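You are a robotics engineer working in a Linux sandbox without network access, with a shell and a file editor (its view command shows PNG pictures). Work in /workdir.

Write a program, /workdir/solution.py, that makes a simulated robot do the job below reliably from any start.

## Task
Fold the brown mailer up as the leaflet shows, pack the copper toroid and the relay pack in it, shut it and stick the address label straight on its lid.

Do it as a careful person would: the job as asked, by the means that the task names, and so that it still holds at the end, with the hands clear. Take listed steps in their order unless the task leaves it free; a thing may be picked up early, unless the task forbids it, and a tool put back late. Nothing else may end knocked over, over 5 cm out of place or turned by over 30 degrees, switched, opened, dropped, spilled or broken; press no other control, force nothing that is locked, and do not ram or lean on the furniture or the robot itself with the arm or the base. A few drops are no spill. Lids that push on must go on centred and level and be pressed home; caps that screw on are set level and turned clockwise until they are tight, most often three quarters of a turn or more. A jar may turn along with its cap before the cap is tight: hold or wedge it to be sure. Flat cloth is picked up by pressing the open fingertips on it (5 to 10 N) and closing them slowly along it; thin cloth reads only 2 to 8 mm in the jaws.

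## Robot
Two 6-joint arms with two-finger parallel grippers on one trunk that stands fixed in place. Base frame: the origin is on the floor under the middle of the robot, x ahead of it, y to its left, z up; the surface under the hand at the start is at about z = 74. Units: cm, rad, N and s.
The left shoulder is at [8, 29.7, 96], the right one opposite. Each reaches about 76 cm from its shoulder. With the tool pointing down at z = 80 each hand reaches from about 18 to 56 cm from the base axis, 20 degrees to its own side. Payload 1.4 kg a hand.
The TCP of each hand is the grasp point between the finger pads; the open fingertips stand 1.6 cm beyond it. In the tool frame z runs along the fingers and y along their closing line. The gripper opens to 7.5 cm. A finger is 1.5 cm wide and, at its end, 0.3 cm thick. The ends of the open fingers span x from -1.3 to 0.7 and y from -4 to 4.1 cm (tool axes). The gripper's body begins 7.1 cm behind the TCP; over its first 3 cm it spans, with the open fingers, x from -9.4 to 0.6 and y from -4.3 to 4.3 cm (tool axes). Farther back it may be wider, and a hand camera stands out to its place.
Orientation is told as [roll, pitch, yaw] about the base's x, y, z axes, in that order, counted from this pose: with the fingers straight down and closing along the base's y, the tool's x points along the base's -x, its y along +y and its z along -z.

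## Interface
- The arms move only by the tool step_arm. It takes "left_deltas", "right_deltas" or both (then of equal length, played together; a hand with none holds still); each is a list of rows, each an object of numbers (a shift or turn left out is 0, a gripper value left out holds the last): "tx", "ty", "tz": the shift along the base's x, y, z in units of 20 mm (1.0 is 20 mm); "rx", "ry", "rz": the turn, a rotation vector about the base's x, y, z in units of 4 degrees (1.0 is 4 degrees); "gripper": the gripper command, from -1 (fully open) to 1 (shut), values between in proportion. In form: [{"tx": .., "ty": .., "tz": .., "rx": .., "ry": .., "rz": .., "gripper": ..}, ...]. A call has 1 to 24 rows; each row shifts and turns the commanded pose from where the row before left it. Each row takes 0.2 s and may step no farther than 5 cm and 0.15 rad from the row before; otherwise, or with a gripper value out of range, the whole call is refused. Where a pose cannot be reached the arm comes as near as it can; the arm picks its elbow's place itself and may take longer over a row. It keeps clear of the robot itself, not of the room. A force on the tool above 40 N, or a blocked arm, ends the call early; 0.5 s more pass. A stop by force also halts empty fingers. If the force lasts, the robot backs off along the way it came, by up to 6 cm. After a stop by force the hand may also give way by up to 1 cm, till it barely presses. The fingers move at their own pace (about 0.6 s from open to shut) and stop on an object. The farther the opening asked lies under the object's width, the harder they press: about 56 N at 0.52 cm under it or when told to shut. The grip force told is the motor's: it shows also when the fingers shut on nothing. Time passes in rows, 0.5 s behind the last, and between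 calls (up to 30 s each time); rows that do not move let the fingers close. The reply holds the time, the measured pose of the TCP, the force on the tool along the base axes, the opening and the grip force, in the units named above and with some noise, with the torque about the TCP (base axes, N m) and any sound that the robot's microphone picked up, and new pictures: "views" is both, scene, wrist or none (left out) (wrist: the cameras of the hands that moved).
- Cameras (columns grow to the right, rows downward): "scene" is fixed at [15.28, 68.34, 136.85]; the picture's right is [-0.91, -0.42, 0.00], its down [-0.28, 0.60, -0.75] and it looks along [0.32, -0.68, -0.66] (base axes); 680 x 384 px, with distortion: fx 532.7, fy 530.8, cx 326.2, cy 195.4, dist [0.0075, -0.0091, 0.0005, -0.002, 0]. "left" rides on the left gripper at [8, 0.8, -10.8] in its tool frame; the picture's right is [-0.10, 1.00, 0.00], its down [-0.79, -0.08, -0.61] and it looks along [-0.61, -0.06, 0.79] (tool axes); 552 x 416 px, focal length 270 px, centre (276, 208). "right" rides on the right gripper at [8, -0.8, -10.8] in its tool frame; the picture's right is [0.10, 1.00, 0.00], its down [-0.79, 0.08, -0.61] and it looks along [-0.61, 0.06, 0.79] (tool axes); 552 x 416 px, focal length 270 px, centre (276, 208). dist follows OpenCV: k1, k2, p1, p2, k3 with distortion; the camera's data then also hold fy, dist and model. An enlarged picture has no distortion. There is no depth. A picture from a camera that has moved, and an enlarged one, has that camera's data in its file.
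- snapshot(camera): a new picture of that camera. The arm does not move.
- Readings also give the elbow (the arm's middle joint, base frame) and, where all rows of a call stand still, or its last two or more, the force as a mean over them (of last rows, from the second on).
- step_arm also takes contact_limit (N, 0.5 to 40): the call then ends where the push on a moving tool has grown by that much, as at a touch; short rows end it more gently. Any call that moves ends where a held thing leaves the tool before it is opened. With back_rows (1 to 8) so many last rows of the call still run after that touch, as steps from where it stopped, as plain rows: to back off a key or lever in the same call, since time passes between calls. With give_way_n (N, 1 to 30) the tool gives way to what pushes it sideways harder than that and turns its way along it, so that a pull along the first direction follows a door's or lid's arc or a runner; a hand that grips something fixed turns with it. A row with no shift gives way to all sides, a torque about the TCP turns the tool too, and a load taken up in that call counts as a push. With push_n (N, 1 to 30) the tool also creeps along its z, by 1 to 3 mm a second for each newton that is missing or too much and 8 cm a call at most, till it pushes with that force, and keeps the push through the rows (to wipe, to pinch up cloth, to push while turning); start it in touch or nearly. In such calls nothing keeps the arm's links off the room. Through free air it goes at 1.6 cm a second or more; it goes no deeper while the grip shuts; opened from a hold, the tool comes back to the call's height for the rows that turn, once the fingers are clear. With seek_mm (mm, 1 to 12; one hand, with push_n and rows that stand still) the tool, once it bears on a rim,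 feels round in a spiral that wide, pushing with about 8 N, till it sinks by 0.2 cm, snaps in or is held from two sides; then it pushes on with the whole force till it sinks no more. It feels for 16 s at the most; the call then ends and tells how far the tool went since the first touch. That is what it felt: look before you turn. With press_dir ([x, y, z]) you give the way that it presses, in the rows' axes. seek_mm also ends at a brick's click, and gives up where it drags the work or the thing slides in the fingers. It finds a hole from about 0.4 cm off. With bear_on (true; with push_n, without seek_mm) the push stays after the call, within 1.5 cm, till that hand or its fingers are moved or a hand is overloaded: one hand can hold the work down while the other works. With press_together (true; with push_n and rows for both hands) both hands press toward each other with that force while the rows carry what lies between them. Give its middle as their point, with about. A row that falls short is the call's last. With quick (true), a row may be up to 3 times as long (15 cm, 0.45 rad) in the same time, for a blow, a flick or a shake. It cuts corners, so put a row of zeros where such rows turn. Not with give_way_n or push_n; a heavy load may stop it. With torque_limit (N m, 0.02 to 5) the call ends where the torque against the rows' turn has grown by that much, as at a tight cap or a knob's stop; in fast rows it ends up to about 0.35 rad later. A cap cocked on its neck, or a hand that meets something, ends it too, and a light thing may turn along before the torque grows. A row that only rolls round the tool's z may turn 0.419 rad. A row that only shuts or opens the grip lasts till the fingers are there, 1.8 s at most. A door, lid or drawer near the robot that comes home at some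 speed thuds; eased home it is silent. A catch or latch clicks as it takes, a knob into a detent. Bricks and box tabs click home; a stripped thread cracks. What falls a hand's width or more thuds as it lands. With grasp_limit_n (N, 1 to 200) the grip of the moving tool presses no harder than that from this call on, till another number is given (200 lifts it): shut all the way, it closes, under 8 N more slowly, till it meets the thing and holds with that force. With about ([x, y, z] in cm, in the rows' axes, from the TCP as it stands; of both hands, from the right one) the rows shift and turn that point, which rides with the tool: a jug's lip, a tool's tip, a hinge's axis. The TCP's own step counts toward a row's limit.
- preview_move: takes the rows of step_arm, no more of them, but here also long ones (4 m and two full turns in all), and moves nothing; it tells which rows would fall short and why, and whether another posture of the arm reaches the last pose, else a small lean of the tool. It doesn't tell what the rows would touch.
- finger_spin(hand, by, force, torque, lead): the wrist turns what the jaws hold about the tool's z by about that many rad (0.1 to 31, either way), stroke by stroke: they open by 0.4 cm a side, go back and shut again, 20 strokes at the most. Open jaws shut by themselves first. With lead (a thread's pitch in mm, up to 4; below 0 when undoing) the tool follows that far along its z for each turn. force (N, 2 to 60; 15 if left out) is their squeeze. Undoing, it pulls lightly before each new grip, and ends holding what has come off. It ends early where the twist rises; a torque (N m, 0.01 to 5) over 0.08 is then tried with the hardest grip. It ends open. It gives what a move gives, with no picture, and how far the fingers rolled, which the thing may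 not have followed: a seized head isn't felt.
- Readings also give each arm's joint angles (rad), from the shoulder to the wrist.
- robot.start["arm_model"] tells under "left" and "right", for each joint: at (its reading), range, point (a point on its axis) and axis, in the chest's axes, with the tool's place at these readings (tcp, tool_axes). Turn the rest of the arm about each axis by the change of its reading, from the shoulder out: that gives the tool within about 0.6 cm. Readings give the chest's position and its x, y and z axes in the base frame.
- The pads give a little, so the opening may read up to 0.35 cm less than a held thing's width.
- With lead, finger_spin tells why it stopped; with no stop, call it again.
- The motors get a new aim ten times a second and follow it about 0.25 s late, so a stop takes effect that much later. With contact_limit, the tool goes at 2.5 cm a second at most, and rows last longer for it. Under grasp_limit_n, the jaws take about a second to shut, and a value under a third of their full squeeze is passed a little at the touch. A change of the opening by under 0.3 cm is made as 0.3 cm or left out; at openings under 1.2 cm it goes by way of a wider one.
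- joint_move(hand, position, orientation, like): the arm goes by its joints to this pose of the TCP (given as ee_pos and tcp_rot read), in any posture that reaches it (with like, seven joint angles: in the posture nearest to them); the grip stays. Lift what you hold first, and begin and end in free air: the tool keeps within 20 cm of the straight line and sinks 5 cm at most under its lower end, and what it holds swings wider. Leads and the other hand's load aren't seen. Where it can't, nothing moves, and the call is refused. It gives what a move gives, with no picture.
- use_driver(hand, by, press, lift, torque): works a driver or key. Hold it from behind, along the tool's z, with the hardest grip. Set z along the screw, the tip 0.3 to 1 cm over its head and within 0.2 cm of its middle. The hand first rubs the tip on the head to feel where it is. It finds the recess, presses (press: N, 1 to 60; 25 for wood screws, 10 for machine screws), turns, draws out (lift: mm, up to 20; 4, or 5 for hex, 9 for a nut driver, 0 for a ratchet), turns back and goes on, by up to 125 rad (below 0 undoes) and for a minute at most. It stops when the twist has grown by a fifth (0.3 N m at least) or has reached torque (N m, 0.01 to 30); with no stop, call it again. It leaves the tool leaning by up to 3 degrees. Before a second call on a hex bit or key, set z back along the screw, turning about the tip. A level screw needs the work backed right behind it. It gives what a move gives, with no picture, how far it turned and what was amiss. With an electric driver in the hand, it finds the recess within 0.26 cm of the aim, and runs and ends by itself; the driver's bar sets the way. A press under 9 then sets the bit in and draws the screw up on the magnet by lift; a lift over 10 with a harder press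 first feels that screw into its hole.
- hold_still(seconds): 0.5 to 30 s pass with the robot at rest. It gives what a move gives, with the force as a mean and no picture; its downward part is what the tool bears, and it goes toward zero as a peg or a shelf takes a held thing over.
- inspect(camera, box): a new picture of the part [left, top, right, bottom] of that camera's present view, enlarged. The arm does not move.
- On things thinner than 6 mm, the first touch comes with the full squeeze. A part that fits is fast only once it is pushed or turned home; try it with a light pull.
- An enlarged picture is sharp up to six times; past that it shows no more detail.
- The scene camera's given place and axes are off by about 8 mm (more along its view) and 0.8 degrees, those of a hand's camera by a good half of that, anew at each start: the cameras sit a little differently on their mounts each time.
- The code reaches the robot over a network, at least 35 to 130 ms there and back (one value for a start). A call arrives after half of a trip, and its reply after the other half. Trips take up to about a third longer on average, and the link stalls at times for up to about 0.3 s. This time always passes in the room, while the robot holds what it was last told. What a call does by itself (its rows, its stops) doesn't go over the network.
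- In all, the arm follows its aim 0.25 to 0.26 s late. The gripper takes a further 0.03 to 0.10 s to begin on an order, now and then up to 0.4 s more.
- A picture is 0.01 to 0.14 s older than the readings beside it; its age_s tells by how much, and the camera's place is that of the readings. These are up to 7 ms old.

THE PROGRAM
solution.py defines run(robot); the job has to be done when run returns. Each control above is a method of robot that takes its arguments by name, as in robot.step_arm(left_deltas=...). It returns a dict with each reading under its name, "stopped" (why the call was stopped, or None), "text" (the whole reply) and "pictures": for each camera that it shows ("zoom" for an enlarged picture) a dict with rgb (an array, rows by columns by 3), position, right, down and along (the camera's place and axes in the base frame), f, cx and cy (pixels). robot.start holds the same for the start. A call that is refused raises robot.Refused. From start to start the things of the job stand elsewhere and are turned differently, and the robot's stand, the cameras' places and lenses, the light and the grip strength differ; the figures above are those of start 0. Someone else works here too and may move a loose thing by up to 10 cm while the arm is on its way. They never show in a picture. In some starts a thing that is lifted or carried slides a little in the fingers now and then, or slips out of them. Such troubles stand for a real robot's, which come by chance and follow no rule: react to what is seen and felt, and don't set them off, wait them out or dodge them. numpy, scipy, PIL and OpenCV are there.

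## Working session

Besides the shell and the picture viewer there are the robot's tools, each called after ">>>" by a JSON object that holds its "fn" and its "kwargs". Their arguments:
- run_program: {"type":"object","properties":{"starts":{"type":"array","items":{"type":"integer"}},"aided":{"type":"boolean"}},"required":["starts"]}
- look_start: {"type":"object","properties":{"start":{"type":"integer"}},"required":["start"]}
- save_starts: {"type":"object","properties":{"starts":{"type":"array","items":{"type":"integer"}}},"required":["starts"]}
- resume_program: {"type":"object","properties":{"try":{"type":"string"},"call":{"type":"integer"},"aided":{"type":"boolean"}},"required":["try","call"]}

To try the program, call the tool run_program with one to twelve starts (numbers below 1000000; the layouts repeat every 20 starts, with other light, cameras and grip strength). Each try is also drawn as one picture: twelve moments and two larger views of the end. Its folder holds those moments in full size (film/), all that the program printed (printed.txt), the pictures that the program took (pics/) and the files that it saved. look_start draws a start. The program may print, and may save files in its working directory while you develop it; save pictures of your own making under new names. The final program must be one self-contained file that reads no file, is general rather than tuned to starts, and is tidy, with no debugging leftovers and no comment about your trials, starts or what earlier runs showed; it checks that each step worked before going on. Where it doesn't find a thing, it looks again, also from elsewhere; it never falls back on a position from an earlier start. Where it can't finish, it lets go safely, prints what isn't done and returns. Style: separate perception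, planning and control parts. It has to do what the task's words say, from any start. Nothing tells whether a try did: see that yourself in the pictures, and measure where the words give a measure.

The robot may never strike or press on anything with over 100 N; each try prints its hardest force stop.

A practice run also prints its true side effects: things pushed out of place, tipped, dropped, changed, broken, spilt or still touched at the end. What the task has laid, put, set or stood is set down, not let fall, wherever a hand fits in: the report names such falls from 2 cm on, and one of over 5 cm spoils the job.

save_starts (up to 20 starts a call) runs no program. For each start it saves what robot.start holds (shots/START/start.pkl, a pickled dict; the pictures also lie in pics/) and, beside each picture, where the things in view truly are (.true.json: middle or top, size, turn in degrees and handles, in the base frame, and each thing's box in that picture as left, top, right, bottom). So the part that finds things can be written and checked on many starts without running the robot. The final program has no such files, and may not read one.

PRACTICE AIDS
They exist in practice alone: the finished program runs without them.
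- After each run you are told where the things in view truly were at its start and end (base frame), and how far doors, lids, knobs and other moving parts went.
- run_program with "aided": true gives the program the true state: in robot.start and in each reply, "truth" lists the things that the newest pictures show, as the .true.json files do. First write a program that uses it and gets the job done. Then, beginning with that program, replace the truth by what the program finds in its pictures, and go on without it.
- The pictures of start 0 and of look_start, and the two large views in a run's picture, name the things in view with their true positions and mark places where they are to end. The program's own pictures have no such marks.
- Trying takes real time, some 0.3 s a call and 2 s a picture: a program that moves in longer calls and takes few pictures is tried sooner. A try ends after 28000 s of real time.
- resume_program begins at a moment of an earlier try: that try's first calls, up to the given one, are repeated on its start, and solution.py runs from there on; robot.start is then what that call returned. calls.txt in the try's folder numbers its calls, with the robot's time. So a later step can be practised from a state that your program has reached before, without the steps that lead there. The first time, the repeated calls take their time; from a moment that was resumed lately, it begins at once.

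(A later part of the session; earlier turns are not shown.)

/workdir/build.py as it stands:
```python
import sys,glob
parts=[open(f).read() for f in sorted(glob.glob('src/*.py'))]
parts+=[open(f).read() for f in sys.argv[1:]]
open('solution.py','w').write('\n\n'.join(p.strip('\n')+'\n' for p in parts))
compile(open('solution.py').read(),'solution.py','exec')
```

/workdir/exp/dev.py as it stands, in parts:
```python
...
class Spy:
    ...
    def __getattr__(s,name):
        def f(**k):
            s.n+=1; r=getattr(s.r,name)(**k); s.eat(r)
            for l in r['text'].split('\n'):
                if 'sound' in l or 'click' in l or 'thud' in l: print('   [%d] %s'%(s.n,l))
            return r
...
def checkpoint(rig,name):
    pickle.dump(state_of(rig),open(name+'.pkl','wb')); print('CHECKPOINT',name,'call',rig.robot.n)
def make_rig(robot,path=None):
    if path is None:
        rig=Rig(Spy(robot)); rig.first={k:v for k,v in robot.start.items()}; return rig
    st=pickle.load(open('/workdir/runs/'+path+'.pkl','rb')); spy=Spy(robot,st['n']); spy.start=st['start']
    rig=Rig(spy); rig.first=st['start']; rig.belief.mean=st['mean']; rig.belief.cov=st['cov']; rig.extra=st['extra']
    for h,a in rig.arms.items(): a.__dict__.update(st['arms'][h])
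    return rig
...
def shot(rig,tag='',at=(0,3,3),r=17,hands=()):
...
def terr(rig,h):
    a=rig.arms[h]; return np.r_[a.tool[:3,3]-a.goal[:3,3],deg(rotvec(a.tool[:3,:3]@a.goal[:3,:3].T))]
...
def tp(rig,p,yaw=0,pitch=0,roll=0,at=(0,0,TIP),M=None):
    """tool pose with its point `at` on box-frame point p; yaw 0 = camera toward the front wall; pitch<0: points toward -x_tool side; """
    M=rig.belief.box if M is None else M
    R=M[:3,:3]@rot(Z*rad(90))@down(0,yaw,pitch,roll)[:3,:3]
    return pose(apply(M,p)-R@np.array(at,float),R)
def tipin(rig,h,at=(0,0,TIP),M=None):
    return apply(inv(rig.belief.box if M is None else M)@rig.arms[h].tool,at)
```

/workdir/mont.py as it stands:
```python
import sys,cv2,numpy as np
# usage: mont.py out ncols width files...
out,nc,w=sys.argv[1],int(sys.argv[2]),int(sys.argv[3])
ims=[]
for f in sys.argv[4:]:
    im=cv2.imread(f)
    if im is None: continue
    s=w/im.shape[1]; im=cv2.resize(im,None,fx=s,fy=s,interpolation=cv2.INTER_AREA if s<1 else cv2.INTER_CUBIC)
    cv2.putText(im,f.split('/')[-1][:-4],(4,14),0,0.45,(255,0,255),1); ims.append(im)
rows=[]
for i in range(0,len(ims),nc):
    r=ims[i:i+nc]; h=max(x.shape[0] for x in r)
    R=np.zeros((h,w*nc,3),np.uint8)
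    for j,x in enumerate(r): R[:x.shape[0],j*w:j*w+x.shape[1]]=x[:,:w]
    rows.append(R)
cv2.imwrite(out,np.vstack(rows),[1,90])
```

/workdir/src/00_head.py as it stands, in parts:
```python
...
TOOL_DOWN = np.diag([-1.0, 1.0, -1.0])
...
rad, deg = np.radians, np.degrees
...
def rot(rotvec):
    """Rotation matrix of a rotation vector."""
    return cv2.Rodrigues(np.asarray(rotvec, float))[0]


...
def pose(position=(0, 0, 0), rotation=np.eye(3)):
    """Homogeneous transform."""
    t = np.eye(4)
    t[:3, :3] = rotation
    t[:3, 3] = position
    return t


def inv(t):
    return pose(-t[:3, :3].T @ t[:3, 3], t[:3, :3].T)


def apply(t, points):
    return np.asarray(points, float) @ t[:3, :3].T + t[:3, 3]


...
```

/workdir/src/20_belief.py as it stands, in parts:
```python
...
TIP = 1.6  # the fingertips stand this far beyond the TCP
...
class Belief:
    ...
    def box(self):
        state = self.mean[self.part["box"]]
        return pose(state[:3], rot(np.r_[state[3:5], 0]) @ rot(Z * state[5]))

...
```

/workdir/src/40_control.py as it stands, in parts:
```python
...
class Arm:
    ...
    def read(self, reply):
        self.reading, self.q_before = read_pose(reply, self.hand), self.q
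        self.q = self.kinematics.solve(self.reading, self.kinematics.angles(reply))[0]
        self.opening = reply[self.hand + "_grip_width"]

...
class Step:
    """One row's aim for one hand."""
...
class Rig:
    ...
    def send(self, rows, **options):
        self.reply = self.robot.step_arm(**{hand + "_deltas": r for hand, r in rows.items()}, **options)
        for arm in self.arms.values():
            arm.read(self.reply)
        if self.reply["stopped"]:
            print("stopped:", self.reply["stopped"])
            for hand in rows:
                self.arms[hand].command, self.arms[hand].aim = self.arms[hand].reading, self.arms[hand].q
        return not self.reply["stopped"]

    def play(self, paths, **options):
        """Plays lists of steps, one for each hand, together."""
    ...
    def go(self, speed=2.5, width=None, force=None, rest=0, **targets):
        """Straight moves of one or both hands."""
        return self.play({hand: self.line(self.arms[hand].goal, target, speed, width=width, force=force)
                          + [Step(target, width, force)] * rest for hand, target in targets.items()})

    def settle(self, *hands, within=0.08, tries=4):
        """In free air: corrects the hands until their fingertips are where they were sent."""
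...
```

View /workdir/v/a.jpg

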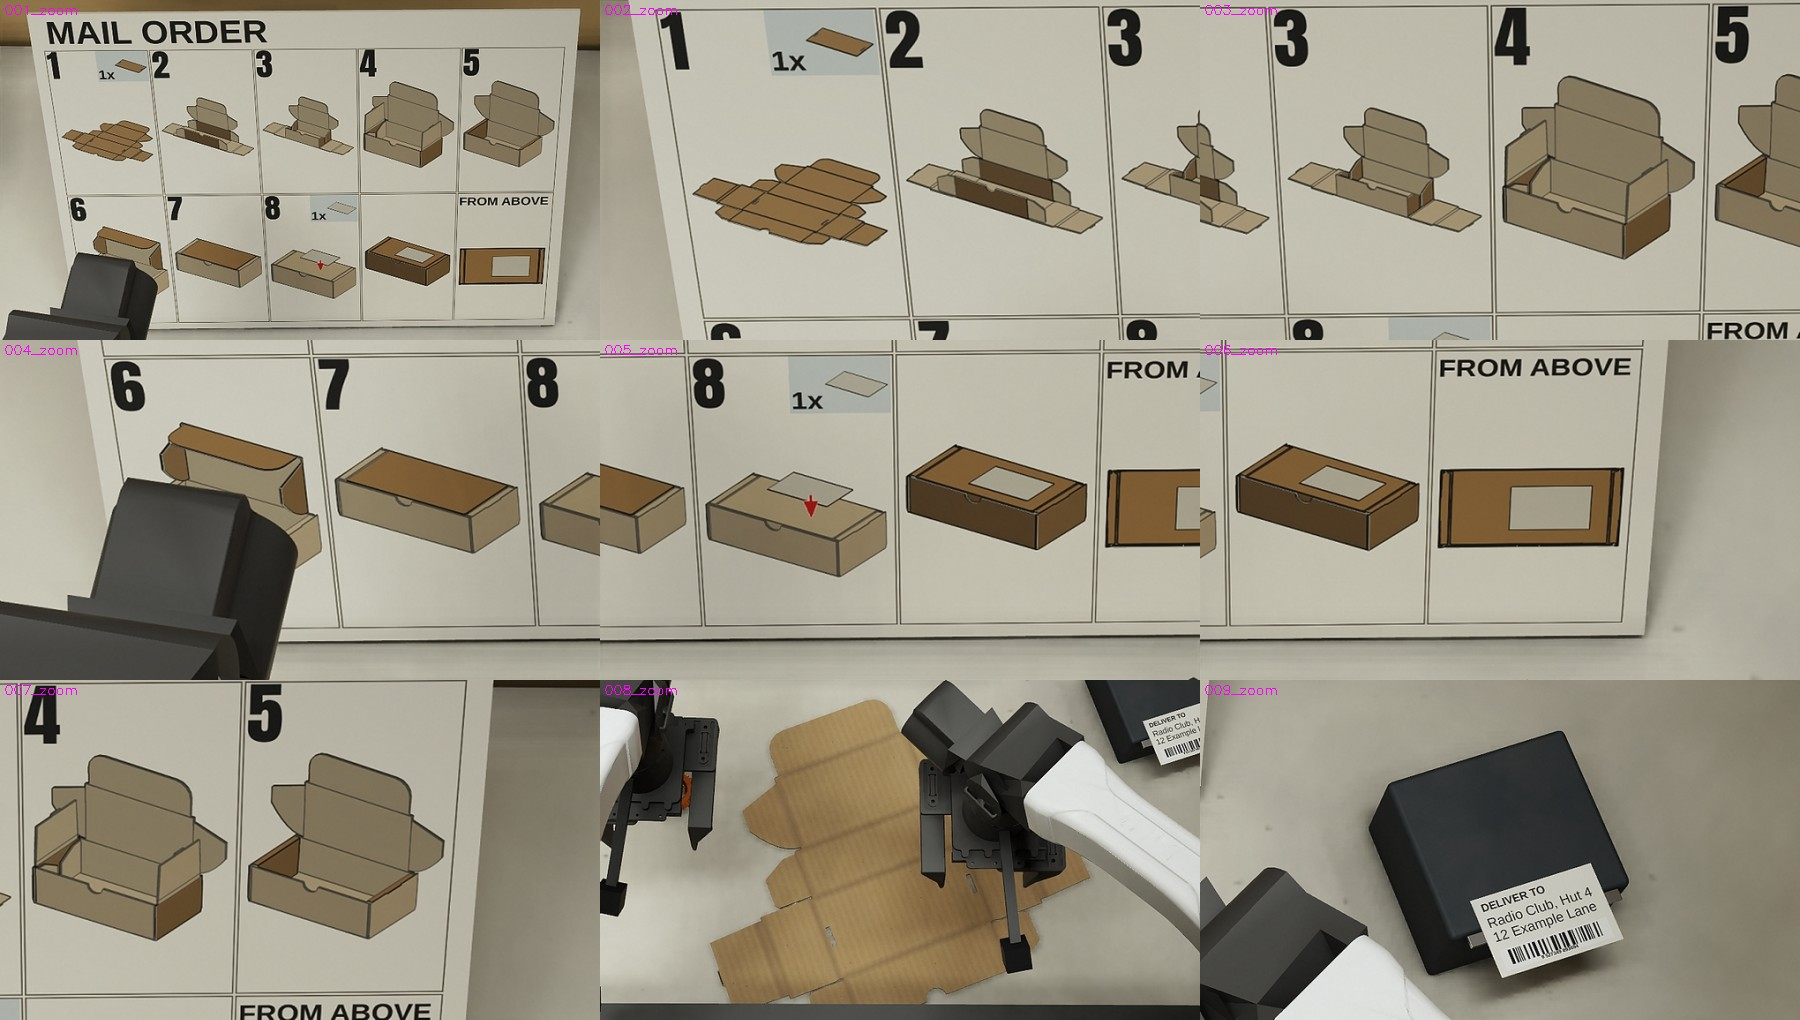

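```bash
cd /workdir && cat > exp/e7.py <<'EOF'
def run(robot):
    rig=make_rig(robot,'011_start14/cal'); M=rig.belief.box[:3,:3]
    rig.go(width=0,left=tp(rig,[-6,3.5,3],0,0,-15),right=tp(rig,[4,-10.9,1.5],90,0,0),rest=1); rig.settle('left','right')
    rig.go(speed=1,left=tp(rig,[-6,3.5,.15],0,0,-15)); rig.go(left=rig.arms['left'].goal,force=-Z*10)
    T=lambda v,z:tp(rig,[4,v,z],90,0,0)
    rig.go(speed=.5,right=T(-10.9,-.25),rest=1); print(tipin(rig,'right'))
    rig.go(speed=.4,right=T(-9.0,-.25),rest=1); print(tipin(rig,'right'),deg(rig.arms['right'].sent-rig.arms['right'].q))
    def P(th,push):
        a=rad(th); return T(-4.55-5.65*np.cos(a)-.3+push,5.65*np.sin(a)-.25-1.0*np.clip((th-15)/35,0,1))
    rig.play({'right':[Step(P(t,1.5*np.clip((50-t)/30,0,1))) for t in range(3,50,3)]}); print(tipin(rig,'right')); shot(rig,'up',(0,-4,3),9)
    checkpoint(rig,'f45'); lo=48
    if rig.robot.truth['front wall']['now']<20: return
    def Q(th):
        a=rad(th)
        if th<=90: return T(-4.55-5.65*np.cos(a)-.3,min(4.3,5.65*np.sin(a)-1.2))
        return T(-4.55-4.3*np.cos(a)-.3,4.3*np.sin(a)+.15)
    for hi in (70,90,110,130,150):
        rig.play({'right':[Step(Q(t)) for t in range(lo,hi+1,5)]}); shot(rig,'at%d'%hi,(0,-4,3),9)
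        lo=max(hi-75,25)
        rig.play({'right':[Step(Q(t)) for t in range(hi,lo-1,-7)]}); shot(rig,'back%d'%lo,(0,-4,3),9)
    checkpoint(rig,'f150')
    for i in range(3):
        rig.robot.hold_still(seconds=10); shot(rig,'wait',(0,-4,3),9)
EOF
python3 build.py exp/dev.py exp/e7.py
```

```text
(no output)
```

>>> {"fn": "resume_program", "kwargs": {"try": "011_start14", "call": 32, "aided": true}}

```text
start 14: the program ran to its end; ended at 75 s after 11 calls; force stops 0; side effects: order is still touched; picture: runs/014_start14/film.png
truly, at the start (base frame, cm): brown mailer middle [38.2, 2.4, 74.1], turned -85.0 degrees; copper toroid middle [48.5, 26.3, 74.8], turned 20.0 degrees; brown mailer inside top [38.6, 2.4, 74.3], turned -85.0 degrees; relay pack middle [32.5, 27.2, 74.8], turned -124.0 degrees; address label middle [57.9, -29.0, 81.6], turned -109.0 degrees; brown mailer left wall top middle [36.9, 17.1, 74.1], turned to -0.0 degrees (shut 90.0, open 0.0); brown mailer left inner wall middle [36.7, 20.1, 74.1], turned to -0.0 degrees (shut 90.0, open 0.0); brown mailer left outer wall middle [37.2, 14.0, 74.1], turned to -0.0 degrees (shut 90.0, open 0.0); brown mailer right front ear middle [32.0, -8.7, 74.1], turned to -0.0 degrees (shut 90.0, open 0.0); brown mailer left front ear middle [30.2, 12.1, 74.1], turned to -0.0 degrees (shut 90.0, open 0.0); brown mailer front wall middle [31.0, 1.7, 74.1], turned to 0.0 degrees (shut 90.0, open 0.0); brown mailer left back ear middle [44.5, 13.4, 74.1], turned to 0.0 degrees (shut 90.0, open 0.0); brown mailer right outer wall middle [39.3, -9.2, 74.1], turned to -0.0 degrees (shut 90.0, open 0.0); brown mailer right wall top middle [39.5, -12.4, 74.1], turned to -0.0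 degrees (shut 90.0, open 0.0); brown mailer right inner wall middle [39.8, -15.4, 74.1], turned to -0.0 degrees (shut 90.0, open 0.0); brown mailer left lid wing middle [51.8, 13.3, 74.1], turned to 0.0 degrees (shut 90.0, open 0.0)
truly, at the end (base frame, cm): brown mailer middle [38.4, 2.3, 74.1], turned -84.0 degrees; copper toroid middle [48.5, 26.3, 74.8], turned 20.0 degrees; brown mailer inside top [38.8, 2.3, 74.3], turned -84.0 degrees; relay pack middle [32.5, 27.2, 74.8], turned -124.0 degrees; address label middle [57.9, -29.0, 81.6], turned -109.0 degrees; brown mailer front wall middle [31.1, 1.5, 74.2], turned to 1.2 degrees (shut 90.0, open 0.0); brown mailer left back ear middle [44.5, 13.4, 74.2], turned to 0.1 degrees (shut 90.0, open 0.0); brown mailer left outer wall middle [37.2, 13.9, 74.2], turned to 0.1 degrees (shut 90.0, open 0.0); brown mailer back wall middle [45.7, 3.1, 74.2], turned to 0.1 degrees (shut 90.0, open 0.0); brown mailer right front ear middle [32.3, -8.8, 74.2], turned to -0.0 degrees (shut 90.0, open 0.0); brown mailer left wall top middle [36.9, 17.0, 74.2], turned to -0.0 degrees (shut 90.0, open 0.0); brown mailer left front ear middle [30.2, 11.9, 74.2], turned to 0.0 degrees (shut 90.0, open 0.0); brown mailer left inner wall middle [36.5, 20.0, 74.2], turned to -0.0 degrees (shut 90.0, open 0.0); brown mailer left lid wing middle [51.8, 13.5, 74.2], turned to 0.0 degrees (shut 90.0, open 0.0); brown mailer right outer wall middle [39.6, -9.3, 74.2], turned to -0.0 degrees (shut 90.0, open 0.0); brown mailer lid middle [52.9, 3.8, 74.2], turned to -0.0 degrees (shut 90.0, open 0.0)
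truly, parts that move: brown mailer left wall top turns from 90 (shut) to 0 (open) degrees: -0 at the start, -0 to -0 on the way, -0 at the end; brown mailer left inner wall turns from 90 (shut) to 0 (open) degrees: -0 at the start, -0 to -0 on the way, -0 at the end; brown mailer left outer wall turns from 90 (shut) to 0 (open) degrees: -0 at the start, -0 to 0.1 on the way, 0.1 at the end; brown mailer right front ear turns from 90 (shut) to 0 (open) degrees: -0 at the start, -0 to -0 on the way, -0 at the end; brown mailer left front ear turns from 90 (shut) to 0 (open) degrees: -0 at the start, -0 to -0 on the way, 0 at the end; brown mailer front wall turns from 90 (shut) to 0 (open) degrees: 0 at the start, 0 to 1.2 on the way, 1.2 at the end; brown mailer left back ear turns from 90 (shut) to 0 (open) degrees: 0 at the start, 0 to 0.1 on the way, 0.1 at the end; brown mailer right outer wall turns from 90 (shut) to 0 (open) degrees: -0 at the start, -0 to -0 on the way, -0 at the end
[  4.38 -11.28  -0.01]
[  4.39 -10.3    0.02] [-0.8   1.4  -0.95 -1.97  1.12 -1.7 ]
[ 4.08 -9.08  2.45]
1 up [38.4, 2.3, 74.1] -84.0 0 fw=1
CHECKPOINT f45 call 43
```

```bash
cd /workdir && sed -i 's/left=tp(rig,\[-6,3.5,3\],0,0,-15)/left=tp(rig,[2.5,3.8,3],-90,0,25)/; s/left=tp(rig,\[-6,3.5,.15\],0,0,-15)/left=tp(rig,[2.5,3.8,.15],-90,0,25)/; s/\[4,-10.9,1.5\]/[2.5,-10.9,1.5]/; s/\[4,v,z\],90,0,0/[2.5,v,z],90,0,0/' exp/e7.py && python3 - <<'EOF'
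import numpy as np
exec(open('/workdir/src/00_head.py').read())
def down(p,yaw=0,pitch=0,roll=0):
    return pose(p,rot(Z*rad(yaw))@rot(Y*rad(pitch))@rot(X*rad(roll))@TOOL_DOWN)
print(down(0,-90,0,25)[:3,:3].round(2))
EOF
```

```text
[[-0.    0.91  0.42]
 [ 1.    0.    0.  ]
 [ 0.    0.42 -0.91]]
```

```bash
cd /workdir && sed -i 's/,-90,0,25)/,-90,0,0)/g; s/\[2.5,-10.9,1.5\],90,0,0/[2.5,-10.9,1.5],90,0,-10/; s/T=lambda v,z:tp(rig,\[2.5,v,z\],90,0,0)/T=lambda v,z:tp(rig,[2.5,v,z],90,0,-10-np.clip((v+7)*6,0,30))/' exp/e7.py && cat exp/e7.py | head -8 && python3 build.py exp/dev.py exp/e7.py
```

```text
def run(robot):
    rig=make_rig(robot,'011_start14/cal'); M=rig.belief.box[:3,:3]
    rig.go(width=0,left=tp(rig,[2.5,3.8,3],-90,0,0),right=tp(rig,[2.5,-10.9,1.5],90,0,-10),rest=1); rig.settle('left','right')
    rig.go(speed=1,left=tp(rig,[2.5,3.8,.15],-90,0,0)); rig.go(left=rig.arms['left'].goal,force=-Z*10)
    T=lambda v,z:tp(rig,[2.5,v,z],90,0,-10-np.clip((v+7)*6,0,30))
    rig.go(speed=.5,right=T(-10.9,-.25),rest=1); print(tipin(rig,'right'))
    rig.go(speed=.4,right=T(-9.0,-.25),rest=1); print(tipin(rig,'right'),deg(rig.arms['right'].sent-rig.arms['right'].q))
    def P(th,push):
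```

>>> {"fn": "resume_program", "kwargs": {"try": "011_start14", "call": 32, "aided": true}}

```text
start 14: the program ran to its end; ended at 72 s after 11 calls; force stops 0; side effects: order front is still touched; picture: runs/015_start14/film.png
truly, at the start (base frame, cm): brown mailer middle [38.2, 2.4, 74.1], turned -85.0 degrees; copper toroid middle [48.5, 26.3, 74.8], turned 20.0 degrees; brown mailer inside top [38.6, 2.4, 74.3], turned -85.0 degrees; relay pack middle [32.5, 27.2, 74.8], turned -124.0 degrees; address label middle [57.9, -29.0, 81.6], turned -109.0 degrees; brown mailer left wall top middle [36.9, 17.1, 74.1], turned to -0.0 degrees (shut 90.0, open 0.0); brown mailer left inner wall middle [36.7, 20.1, 74.1], turned to -0.0 degrees (shut 90.0, open 0.0); brown mailer left outer wall middle [37.2, 14.0, 74.1], turned to -0.0 degrees (shut 90.0, open 0.0); brown mailer right front ear middle [32.0, -8.7, 74.1], turned to -0.0 degrees (shut 90.0, open 0.0); brown mailer left front ear middle [30.2, 12.1, 74.1], turned to -0.0 degrees (shut 90.0, open 0.0); brown mailer front wall middle [31.0, 1.7, 74.1], turned to 0.0 degrees (shut 90.0, open 0.0); brown mailer left back ear middle [44.5, 13.4, 74.1], turned to 0.0 degrees (shut 90.0, open 0.0); brown mailer right outer wall middle [39.3, -9.2, 74.1], turned to -0.0 degrees (shut 90.0, open 0.0); brown mailer right wall top middle [39.5, -12.4, 74.1], turned to -0.0 degrees (shut 90.0, open 0.0); brown mailer right inner wall middle [39.8, -15.4, 74.1], turned to -0.0 degrees (shut 90.0, open 0.0); brown mailer left lid wing middle [51.8, 13.3, 74.1], turned to 0.0 degrees (shut 90.0, open 0.0)
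truly, at the end (base frame, cm): brown mailer middle [39.3, 2.5, 74.2], turned -85.0 degrees; copper toroid middle [48.5, 26.3, 74.8], turned 20.0 degrees; brown mailer inside top [39.7, 2.6, 74.3], turned -85.0 degrees; relay pack middle [32.5, 27.2, 74.8], turned -124.0 degrees; address label middle [57.9, -29.0, 81.6], turned -109.0 degrees; brown mailer front wall middle [32.0, 1.8, 74.2], turned to -0.0 degrees (shut 90.0, open 0.0); brown mailer back wall middle [46.7, 3.2, 74.2], turned to 0.0 degrees (shut 90.0, open 0.0); brown mailer right front ear middle [33.2, -8.5, 74.2], turned to 0.0 degrees (shut 90.0, open 0.0); brown mailer right back ear middle [47.5, -7.2, 74.2], turned to 0.0 degrees (shut 90.0, open 0.0); brown mailer right outer wall middle [40.4, -9.1, 74.2], turned to 0.0 degrees (shut 90.0, open 0.0); brown mailer lid middle [53.8, 3.9, 74.1], turned to 0.0 degrees (shut 90.0, open 0.0); brown mailer right wall top middle [40.7, -12.2, 74.2], turned to -0.0 degrees (shut 90.0, open 0.0); brown mailer left front ear middle [31.2, 12.3, 74.2], turned to 0.0 degrees (shut 90.0, open 0.0); brown mailer right lid wing middle [54.7, -5.7, 74.2], turned to 0.0 degrees (shut 90.0, open 0.0); brown mailer left back ear middle [45.5, 13.6, 74.2], turned to 0.0 degrees (shut 90.0, open 0.0); brown mailer left outer wall middle [38.2, 14.1, 74.2], turned to 0.0 degrees (shut 90.0, open 0.0)
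truly, parts that move: brown mailer left wall top turns from 90 (shut) to 0 (open) degrees: -0 at the start, -0 to -0 on the way, -0 at the end; brown mailer left inner wall turns from 90 (shut) to 0 (open) degrees: -0 at the start, -0 to -0 on the way, -0 at the end; brown mailer left outer wall turns from 90 (shut) to 0 (open) degrees: -0 at the start, -0 to -0 on the way, 0 at the end; brown mailer right front ear turns from 90 (shut) to 0 (open) degrees: -0 at the start, -0 to -0 on the way, 0 at the end; brown mailer left front ear turns from 90 (shut) to 0 (open) degrees: -0 at the start, -0 to -0 on the way, 0 at the end; brown mailer front wall turns from 90 (shut) to 0 (open) degrees: 0 at the start, 0 to 0 on the way, -0 at the end; brown mailer left back ear turns from 90 (shut) to 0 (open) degrees: 0 at the start, 0 to 0 on the way, 0 at the end; brown mailer right outer wall turns from 90 (shut) to 0 (open) degrees: -0 at the start, -0 to -0 on the way, 0 at the end
[  2.74 -11.08   0.06]
[ 2.67 -9.83  0.04] [-0.91  1.5  -1.17 -0.89 -0.07 -1.16]
[ 2.4  -9.3   0.27]
1 up [39.3, 2.5, 74.2] -85.0 0 
CHECKPOINT f45 call 43
```

```bash
cd /workdir && tail -12 runs/015_start14/calls.txt | cut -c1-300; tail -5 runs/014_start14/calls.txt | cut -c1-300; ls runs/015_start14/film; python3 mont.py v/a.jpg 2 800 runs/015_start14/s01_up.png $(ls runs/015_start14/film/*|tail -3)
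```

```text
32 56.8 s snapshot
33 61.1 s step_arm
34 62.1 s step_arm
35 63.1 s step_arm
36 64.1 s step_arm
37 65.0 s step_arm
38 66.0 s step_arm
39 66.8 s step_arm
40 68.4 s step_arm
41 70.2 s step_arm
42 71.7 s step_arm
43 71.7 s inspect
39 66.9 s step_arm
40 68.7 s step_arm
41 70.7 s step_arm
42 74.5 s step_arm
43 74.6 s inspect
00_57s.png
01_57s.png
02_57s.png
03_57s.png
04_57s.png
05_62s.png
06_62s.png
07_68s.png
08_68s.png
09_68s.png
10_72s.png
11_72s.png
```

View /workdir/v/a.jpg

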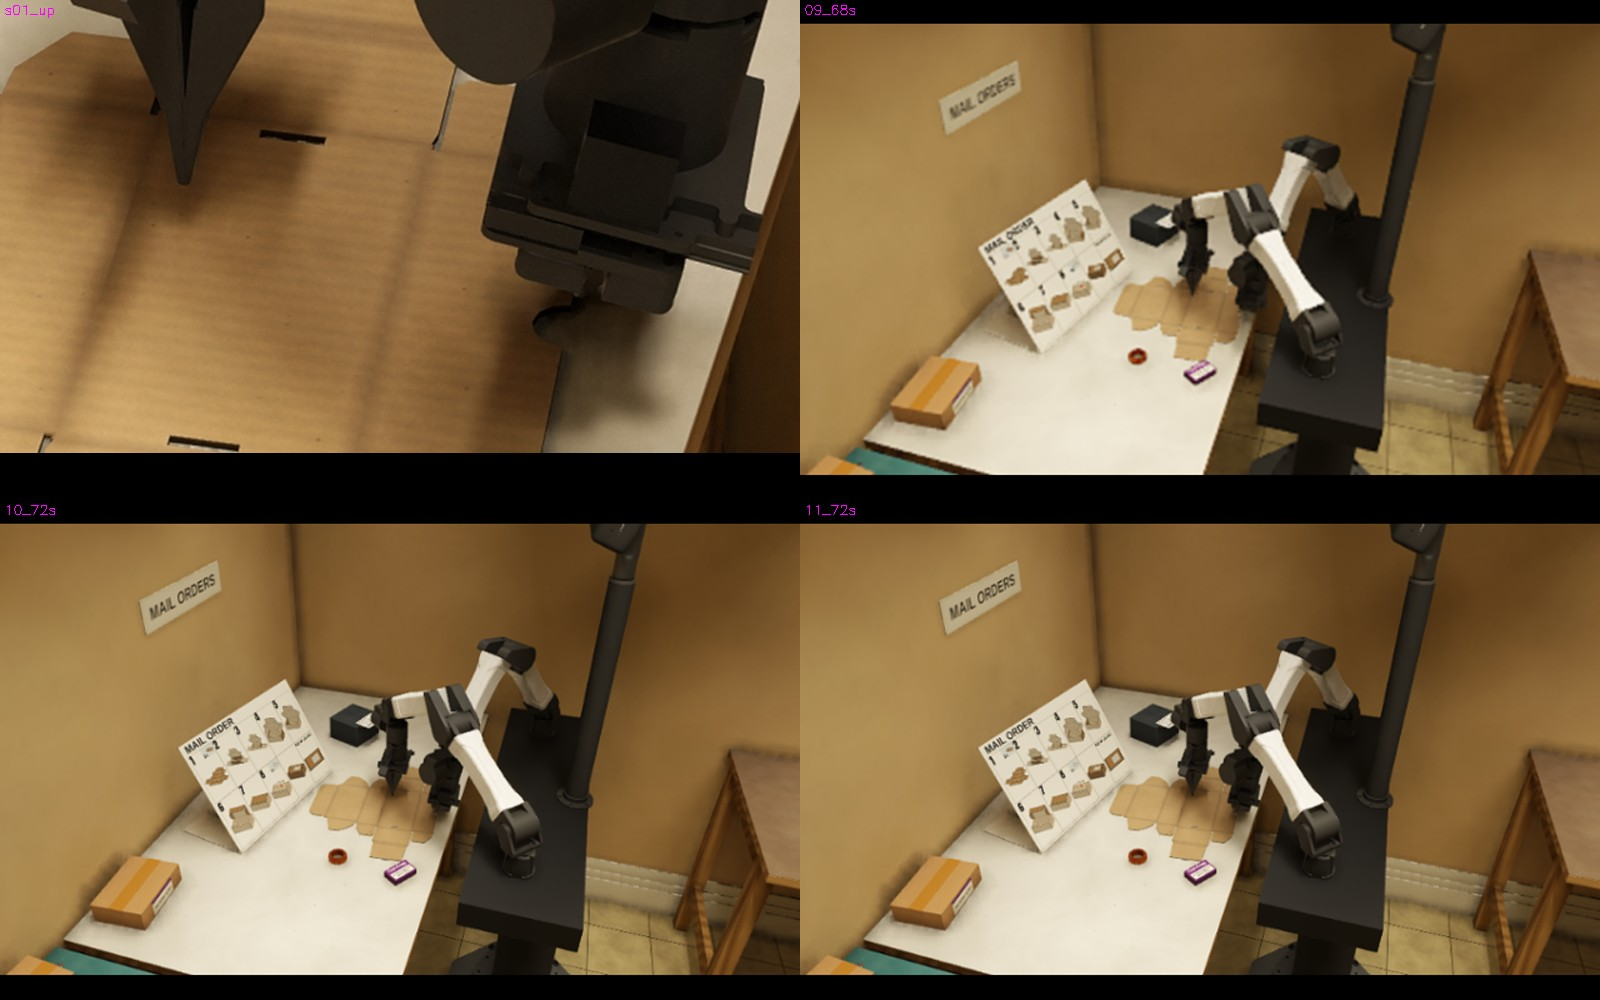

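```bash
cd /workdir && python3 - <<'EOF'
s=open('exp/dev.py').read()
s=s.replace("""                if 'sound' in l or 'click' in l or 'thud' in l: print('   [%d] %s'%(s.n,l))""","""                if name not in('inspect','snapshot') and l.strip() and not l.startswith(('time','left_','right_','chest','truth','picture')): print('   [%d] %s'%(s.n,l[:260]))""")
open('exp/dev.py','w').write(s)
EOF
cat > exp/e8.py <<'EOF'
def run(robot):
    rig=make_rig(robot,'011_start14/cal'); M=rig.belief.box[:3,:3]
    rig.go(width=0,left=tp(rig,[2.5,3.8,3],-90,0,0),right=tp(rig,[2.5,-10.9,1.5],90,0,-10),rest=1); print(rig.reply['text']); print(terr(rig,'left'),terr(rig,'right')); rig.settle('left','right'); print(terr(rig,'left'),terr(rig,'right'))
    rig.go(speed=1,left=tp(rig,[2.5,3.8,.15],-90,0,0)); print(terr(rig,'left'));  rig.go(left=rig.arms['left'].goal,force=-Z*10); print(terr(rig,'left'))
    rig.robot.preview_move(right_deltas=[{'tx':.25}]*20)
    rig.robot.preview_move(right_deltas=[{'tx':-.25}]*20)
    rig.robot.preview_move(right_deltas=[{'ty':-.5}]*10+[{'tx':.5}]*14)
EOF
python3 build.py exp/dev.py exp/e8.py
```

```text
(no output)
```

>>> {"fn": "resume_program", "kwargs": {"try": "011_start14", "call": 32}}

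```text
start 14: the program ran to its end; ended at 67 s after 10 calls; force stops 0; side effects: none; picture: runs/016_start14/film.png
truly, at the start (base frame, cm): brown mailer middle [38.2, 2.4, 74.1], turned -85.0 degrees; copper toroid middle [48.5, 26.3, 74.8], turned 20.0 degrees; brown mailer inside top [38.6, 2.4, 74.3], turned -85.0 degrees; relay pack middle [32.5, 27.2, 74.8], turned -124.0 degrees; address label middle [57.9, -29.0, 81.6], turned -109.0 degrees; brown mailer left wall top middle [36.9, 17.1, 74.1], turned to -0.0 degrees (shut 90.0, open 0.0); brown mailer left inner wall middle [36.7, 20.1, 74.1], turned to -0.0 degrees (shut 90.0, open 0.0); brown mailer left outer wall middle [37.2, 14.0, 74.1], turned to -0.0 degrees (shut 90.0, open 0.0); brown mailer right front ear middle [32.0, -8.7, 74.1], turned to -0.0 degrees (shut 90.0, open 0.0); brown mailer left front ear middle [30.2, 12.1, 74.1], turned to -0.0 degrees (shut 90.0, open 0.0); brown mailer front wall middle [31.0, 1.7, 74.1], turned to 0.0 degrees (shut 90.0, open 0.0); brown mailer left back ear middle [44.5, 13.4, 74.1], turned to 0.0 degrees (shut 90.0, open 0.0); brown mailer right outer wall middle [39.3, -9.2, 74.1], turned to -0.0 degrees (shut 90.0, open 0.0); brown mailer right wall top middle [39.5, -12.4, 74.1], turned to -0.0 degrees (shut 90.0, open 0.0); brown mailer right inner wall middle [39.8, -15.4, 74.1], turned to -0.0 degrees (shut 90.0, open 0.0); brown mailer left lid wing middle [51.8, 13.3, 74.1], turned to 0.0 degrees (shut 90.0, open 0.0)
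truly, at the end (base frame, cm): brown mailer middle [38.2, 2.4, 74.1], turned -85.0 degrees; copper toroid middle [48.5, 26.3, 74.8], turned 20.0 degrees; brown mailer inside top [38.6, 2.4, 74.3], turned -85.0 degrees; relay pack middle [32.5, 27.2, 74.8], turned -124.0 degrees; address label middle [57.9, -29.0, 81.6], turned -109.0 degrees; brown mailer front wall middle [31.0, 1.7, 74.1], turned to 0.0 degrees (shut 90.0, open 0.0); brown mailer back wall middle [45.6, 3.0, 74.1], turned to -0.0 degrees (shut 90.0, open 0.0); brown mailer right front ear middle [32.0, -8.7, 74.1], turned to -0.0 degrees (shut 90.0, open 0.0); brown mailer right back ear middle [46.3, -7.4, 74.1], turned to 0.0 degrees (shut 90.0, open 0.0); brown mailer right outer wall middle [39.3, -9.2, 74.1], turned to -0.0 degrees (shut 90.0, open 0.0); brown mailer lid middle [52.7, 3.7, 74.1], turned to -0.0 degrees (shut 90.0, open 0.0); brown mailer right wall top middle [39.5, -12.4, 74.1], turned to -0.0 degrees (shut 90.0, open 0.0); brown mailer right lid wing middle [53.6, -6.0, 74.1], turned to 0.0 degrees (shut 90.0, open 0.0); brown mailer left front ear middle [30.2, 12.1, 74.1], turned to -0.0 degrees (shut 90.0, open 0.0); brown mailer left back ear middle [44.5, 13.4, 74.1], turned to 0.0 degrees (shut 90.0, open 0.0); brown mailer left outer wall middle [37.2, 14.0, 74.1], turned to -0.0 degrees (shut 90.0, open 0.0)
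truly, parts that move: brown mailer left wall top turns from 90 (shut) to 0 (open) degrees: -0 at the start, -0 to -0 on the way, -0 at the end; brown mailer left inner wall turns from 90 (shut) to 0 (open) degrees: -0 at the start, -0 to -0 on the way, -0 at the end; brown mailer left outer wall turns from 90 (shut) to 0 (open) degrees: -0 at the start, -0 to -0 on the way, -0 at the end; brown mailer right front ear turns from 90 (shut) to 0 (open) degrees: -0 at the start, -0 to -0 on the way, -0 at the end; brown mailer left front ear turns from 90 (shut) to 0 (open) degrees: -0 at the start, -0 to -0 on the way, -0 at the end; brown mailer front wall turns from 90 (shut) to 0 (open) degrees: 0 at the start, 0 to 0 on the way, 0 at the end; brown mailer left back ear turns from 90 (shut) to 0 (open) degrees: 0 at the start, 0 to 0 on the way, 0 at the end; brown mailer right outer wall turns from 90 (shut) to 0 (open) degrees: -0 at the start, -0 to -0 on the way, -0 at the end
right_ee_pos: [26.65, -0.67, 77.13]
right_tcp_rot: [-0.155, -0.043, 1.614]
right_wrist_force: [-1.9, -6.9, 1.0]
right_moment: [-0.04, 0.15, -0.08]
right_grip_width: 0.0
right_finger_force: 40.6
right_joint angles: [1.072, 0.623, 0.0, 1.894, 0.508, 1.681, -0.546]
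right_elbow: [14.32, -14.71, 117.38]
left joints allow a turn about the tool's z of: [1.222, -2.793]
right joints allow a turn about the tool's z of: [2.793, -0.698]
chest position: [-0.01, -0.0, 96.01]
chest axes: [[1.0, 0.0, 0.0], [0.0, 1.0, 0.0], [0.0, 0.0, 1.0]]
[ 0.02 -0.18  0.35 -0.29 -0.01 -0.13] [-0.13 -0.02 -0.04 -0.11  0.44 -0.38]
   [34] left joints allow a turn about the tool's z of: [1.222, -2.793]
   [34] right joints allow a turn about the tool's z of: [2.793, -0.698]
   [35] left joints allow a turn about the tool's z of: [1.222, -2.793]
   [35] right joints allow a turn about the tool's z of: [2.793, -0.698]
   [36] left joints allow a turn about the tool's z of: [1.222, 0.0]
   [36] right joints allow a turn about the tool's z of: [0.0, -0.698]
   [37] left joints allow a turn about the tool's z of: [1.222, 0.0]
   [37] right joints allow a turn about the tool's z of: [0.0, -0.698]
[ 0.01 -0.04  0.02 -0.12  0.   -0.24] [-0.05 -0.12 -0.09 -0.27  0.05  0.12]
   [38] left hand out of reach, approached as far as the arm can: row 1 (row 1: the arm would meet the other arm; short by 0.8 cm and 0.0 rad)
   [38] left joints allow a turn about the tool's z of: [1.222, 0.0]
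[ 0.05 -0.11  2.87 -0.22 -0.15 -0.22]
   [39] left hand out of reach, approached as far as the arm can: row 1 (row 1: the arm would meet the other arm; short by 3.7 cm and 0.07 rad)
   [39] left joints allow a turn about the tool's z of: [1.222, 0.0]
[ 0.04 -0.11  2.85 -0.22 -0.15 -0.22]
   [40] right hand would fall short: row 1, 2, 3, 4, 5, 6, 7, 8, 9, 10, 11, 12, 13, 14, 15, 16, 17, 18, 19, 20 (row 1: the arm would meet the other arm; short by 0.4 cm and 0.0 rad; no clear posture reaches the last pose from here; it does with the tool turned by [0.0
   [41] right hand would fall short: row 10, 11, 12, 13, 14, 15, 16, 17, 18, 19, 20 (row 10: the arm would meet the robot's body; short by 0.5 cm and 0.0 rad; no clear posture reaches the last pose from here)
   [42] right hand would fall short: row 17, 18, 19, 20, 21, 22, 23, 24 (row 17: the arm would meet the other arm; short by 1.0 cm and 0.0 rad; no clear posture reaches the last pose from here; it does with the tool turned by [0.035, -0.524, -0.017] rad about the base
```

```bash
cd /workdir && python3 - <<'EOF'
s=open('exp/dev.py').read()
s=s.replace("('time','left_','right_','chest','truth','picture')","('time','left_','right_','chest','truth','picture','left joints','right joints')")
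open('exp/dev.py','w').write(s)
s=open('src/40_control.py').read()
s=s.replace("""        if self.reply["stopped"]:
""","""        if "out of reach" in self.reply["text"]:
            raise RuntimeError("fell short")
        if self.reply["stopped"]:
""")
open('src/40_control.py','w').write(s)
EOF
cat > exp/e9.py <<'EOF'
def run(robot):
    rig=make_rig(robot,'011_start14/cal'); M=rig.belief.box[:3,:3]
    rig.go(width=0,left=tp(rig,[-5,-6.8,3],0,0,-20),right=tp(rig,[13.4,-6.8,1.5],0,0,15),rest=1); rig.settle('left','right')
    rig.go(speed=1,left=tp(rig,[-5,-6.8,.15],0,0,-20)); rig.go(left=rig.arms['left'].goal,force=-Z*10)
    T=lambda u,z:tp(rig,[u,-6.8,z],0,0,15)
    rig.go(speed=.5,right=T(13.4,-.2),rest=1); print(tipin(rig,'right'))
    rig.go(speed=.4,right=T(11.6,-.2),rest=1); print(tipin(rig,'right'),deg(rig.arms['right'].sent-rig.arms['right'].q))
    def P(th,push):
        a=rad(th); return T(8.5+4.16*np.cos(a)+.3-push,4.16*np.sin(a)-.2-1.0*np.clip((th-15)/35,0,1))
    rig.play({'right':[Step(P(t,1.3*np.clip((55-t)/30,0,1))) for t in range(4,50,4)]}); print(tipin(rig,'right')); A=(9,-7,2); shot(rig,'up',A,7)
    checkpoint(rig,'f45'); lo=48
    if rig.robot.truth['right front ear']['now']<20: return
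    def Q(th):
        a=rad(th); return T(8.5+3*np.cos(a)+.35*np.sin(a),3*np.sin(a)-.3*np.cos(a))
    for hi in (50,70,90,110,130,150,170):
        rig.play({'right':[Step(Q(t)) for t in range(lo,hi+1,8)]+[Step(Q(hi))]}); shot(rig,'at%d'%hi,A,7)
        lo=max(hi-90,10)
        rig.play({'right':[Step(Q(t)) for t in range(hi,lo-1,-10)]}); shot(rig,'back%d'%lo,A,7)
    checkpoint(rig,'f150')
    for i in range(3):
        rig.robot.hold_still(seconds=10); shot(rig,'wait',A,7)
EOF
python3 build.py exp/dev.py exp/e9.py
```

```text
(no output)
```

>>> {"fn": "resume_program", "kwargs": {"try": "011_start14", "call": 32, "aided": true}}

```text
start 14: the program ran to its end; ended at 73 s after 11 calls; force stops 0; side effects: order front is still touched; picture: runs/017_start14/film.png
truly, at the start (base frame, cm): brown mailer middle [38.2, 2.4, 74.1], turned -85.0 degrees; copper toroid middle [48.5, 26.3, 74.8], turned 20.0 degrees; brown mailer inside top [38.6, 2.4, 74.3], turned -85.0 degrees; relay pack middle [32.5, 27.2, 74.8], turned -124.0 degrees; address label middle [57.9, -29.0, 81.6], turned -109.0 degrees; brown mailer left wall top middle [36.9, 17.1, 74.1], turned to -0.0 degrees (shut 90.0, open 0.0); brown mailer left inner wall middle [36.7, 20.1, 74.1], turned to -0.0 degrees (shut 90.0, open 0.0); brown mailer left outer wall middle [37.2, 14.0, 74.1], turned to -0.0 degrees (shut 90.0, open 0.0); brown mailer right front ear middle [32.0, -8.7, 74.1], turned to -0.0 degrees (shut 90.0, open 0.0); brown mailer left front ear middle [30.2, 12.1, 74.1], turned to -0.0 degrees (shut 90.0, open 0.0); brown mailer front wall middle [31.0, 1.7, 74.1], turned to 0.0 degrees (shut 90.0, open 0.0); brown mailer left back ear middle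 [44.5, 13.4, 74.1], turned to 0.0 degrees (shut 90.0, open 0.0); brown mailer right outer wall middle [39.3, -9.2, 74.1], turned to -0.0 degrees (shut 90.0, open 0.0); brown mailer right wall top middle [39.5, -12.4, 74.1], turned to -0.0 degrees (shut 90.0, open 0.0); brown mailer right inner wall middle [39.8, -15.4, 74.1], turned to -0.0 degrees (shut 90.0, open 0.0); brown mailer left lid wing middle [51.8, 13.3, 74.1], turned to 0.0 degrees (shut 90.0, open 0.0)
truly, at the end (base frame, cm): brown mailer middle [38.2, 2.4, 74.1], turned -85.0 degrees; copper toroid middle [48.5, 26.3, 74.8], turned 20.0 degrees; brown mailer inside top [38.6, 2.4, 74.3], turned -85.0 degrees; relay pack middle [32.5, 27.2, 74.8], turned -124.0 degrees; address label middle [57.9, -29.0, 81.6], turned -109.0 degrees; brown mailer right front ear middle [32.0, -8.7, 74.2], turned to 1.4 degrees (shut 90.0, open 0.0); brown mailer left front ear middle [30.2, 12.1, 74.1], turned to 0.0 degrees (shut 90.0, open 0.0); brown mailer front wall middle [31.0, 1.7, 74.1], turned to 0.0 degrees (shut 90.0, open 0.0); brown mailer right outer wall middle [39.3, -9.2, 74.2], turned to -0.0 degrees (shut 90.0, open 0.0); brown mailer right wall top middle [39.5, -12.4, 74.2], turned to -0.0 degrees (shut 90.0, open 0.0); brown mailer right inner wall middle [39.8, -15.4, 74.2], turned to -0.0 degrees (shut 90.0, open 0.0); brown mailer left outer wall middle [37.2, 14.0, 74.2], turned to 0.0 degrees (shut 90.0, open 0.0); brown mailer left wall top middle [36.9, 17.1, 74.2], turned to -0.0 degrees (shut 90.0, open 0.0); brown mailer right back ear middle [46.3, -7.4, 74.2], turned to -0.0 degrees (shut 90.0, open 0.0); brown mailer left inner wall middle [36.7, 20.1, 74.2], turned to -0.0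 degrees (shut 90.0, open 0.0); brown mailer left back ear middle [44.5, 13.4, 74.2], turned to 0.0 degrees (shut 90.0, open 0.0)
truly, parts that move: brown mailer left wall top turns from 90 (shut) to 0 (open) degrees: -0 at the start, -0 to -0 on the way, -0 at the end; brown mailer left inner wall turns from 90 (shut) to 0 (open) degrees: -0 at the start, -0 to -0 on the way, -0 at the end; brown mailer left outer wall turns from 90 (shut) to 0 (open) degrees: -0 at the start, -0 to -0 on the way, 0 at the end; brown mailer right front ear turns from 90 (shut) to 0 (open) degrees: -0 at the start, -0 to 1.4 on the way, 1.4 at the end; brown mailer left front ear turns from 90 (shut) to 0 (open) degrees: -0 at the start, -0 to -0 on the way, 0 at the end; brown mailer front wall turns from 90 (shut) to 0 (open) degrees: 0 at the start, 0 to 0 on the way, 0 at the end; brown mailer left back ear turns from 90 (shut) to 0 (open) degrees: 0 at the start, 0 to 0 on the way, 0 at the end; brown mailer right outer wall turns from 90 (shut) to 0 (open) degrees: -0 at the start, -0 to -0 on the way, -0 at the end
[13.5  -6.99  0.09]
[13.17 -7.    0.09] [ 1.23  1.91 -0.64 -2.98 -1.44  1.35]
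[11.96 -6.57  1.51]
1 up [38.2, 2.4, 74.1] -85.0 0 rfe=1
CHECKPOINT f45 call 43
```

```bash
cd /workdir && cat > exp/e10.py <<'EOF'
def run(robot):
    rig=make_rig(robot,'011_start14/cal'); B=rig.belief.box; M=B[:3,:3]; a=rig.arms['right']; A=(2,-7,2)
    u=5
    for top in (20,35,50):
        H=lambda z,r=0,w=7.5:tp(rig,[u,-3.3,z],90,0,r,at=(0,-w/2*s,TIP))
        s=1
        if apply(inv(B)@H(0),[0,0,TIP])[1]>-3.3: s=-1
        rig.go(width=7.5,right=H(1.5,1),rest=1); rig.settle('right')
        rig.go(speed=.7,right=H(.15,1)); rig.play({'right':[Step(H(.15,1),force=-Z*f) for f in (4,8,12)]})
        print('down',tipin(rig,'right',(0,3.75,TIP)),tipin(rig,'right',(0,-3.75,TIP)))
        def F(w): 
            return -Z*12
        rig.play({'right':[Step(H(.15,1,6.8),0,-Z*12)]*8},grasp_limit_n=5); w=a.opening; print('open',w,rig.reply['right_finger_force'],tipin(rig,'right',(0,w/2,TIP)),tipin(rig,'right',(0,-w/2,TIP))); shot(rig,'pinch',A,9)
        rig.play({'right':[Step(H(.15,r,w),0,-Z*12) for r in np.arange(2,top+.1,2)]}); w=a.opening; print('open',w,tipin(rig,'right',(0,w/2,TIP)),tipin(rig,'right',(0,-w/2,TIP))); shot(rig,'roll',A,9)
        rig.play({'right':[Step(H(.15,top,7.5),7.5,-Z*12)]*3}); shot(rig,'open',A,9)
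        rig.go(right=H(4,top)); shot(rig,'free',A,9)
        if rig.robot.truth['front wall']['now']>8: break
    checkpoint(rig,'f')
    for i in range(2):
        rig.robot.hold_still(seconds=10); shot(rig,'wait',A,9)
EOF
python3 build.py exp/dev.py exp/e10.py
```

```text
(no output)
```

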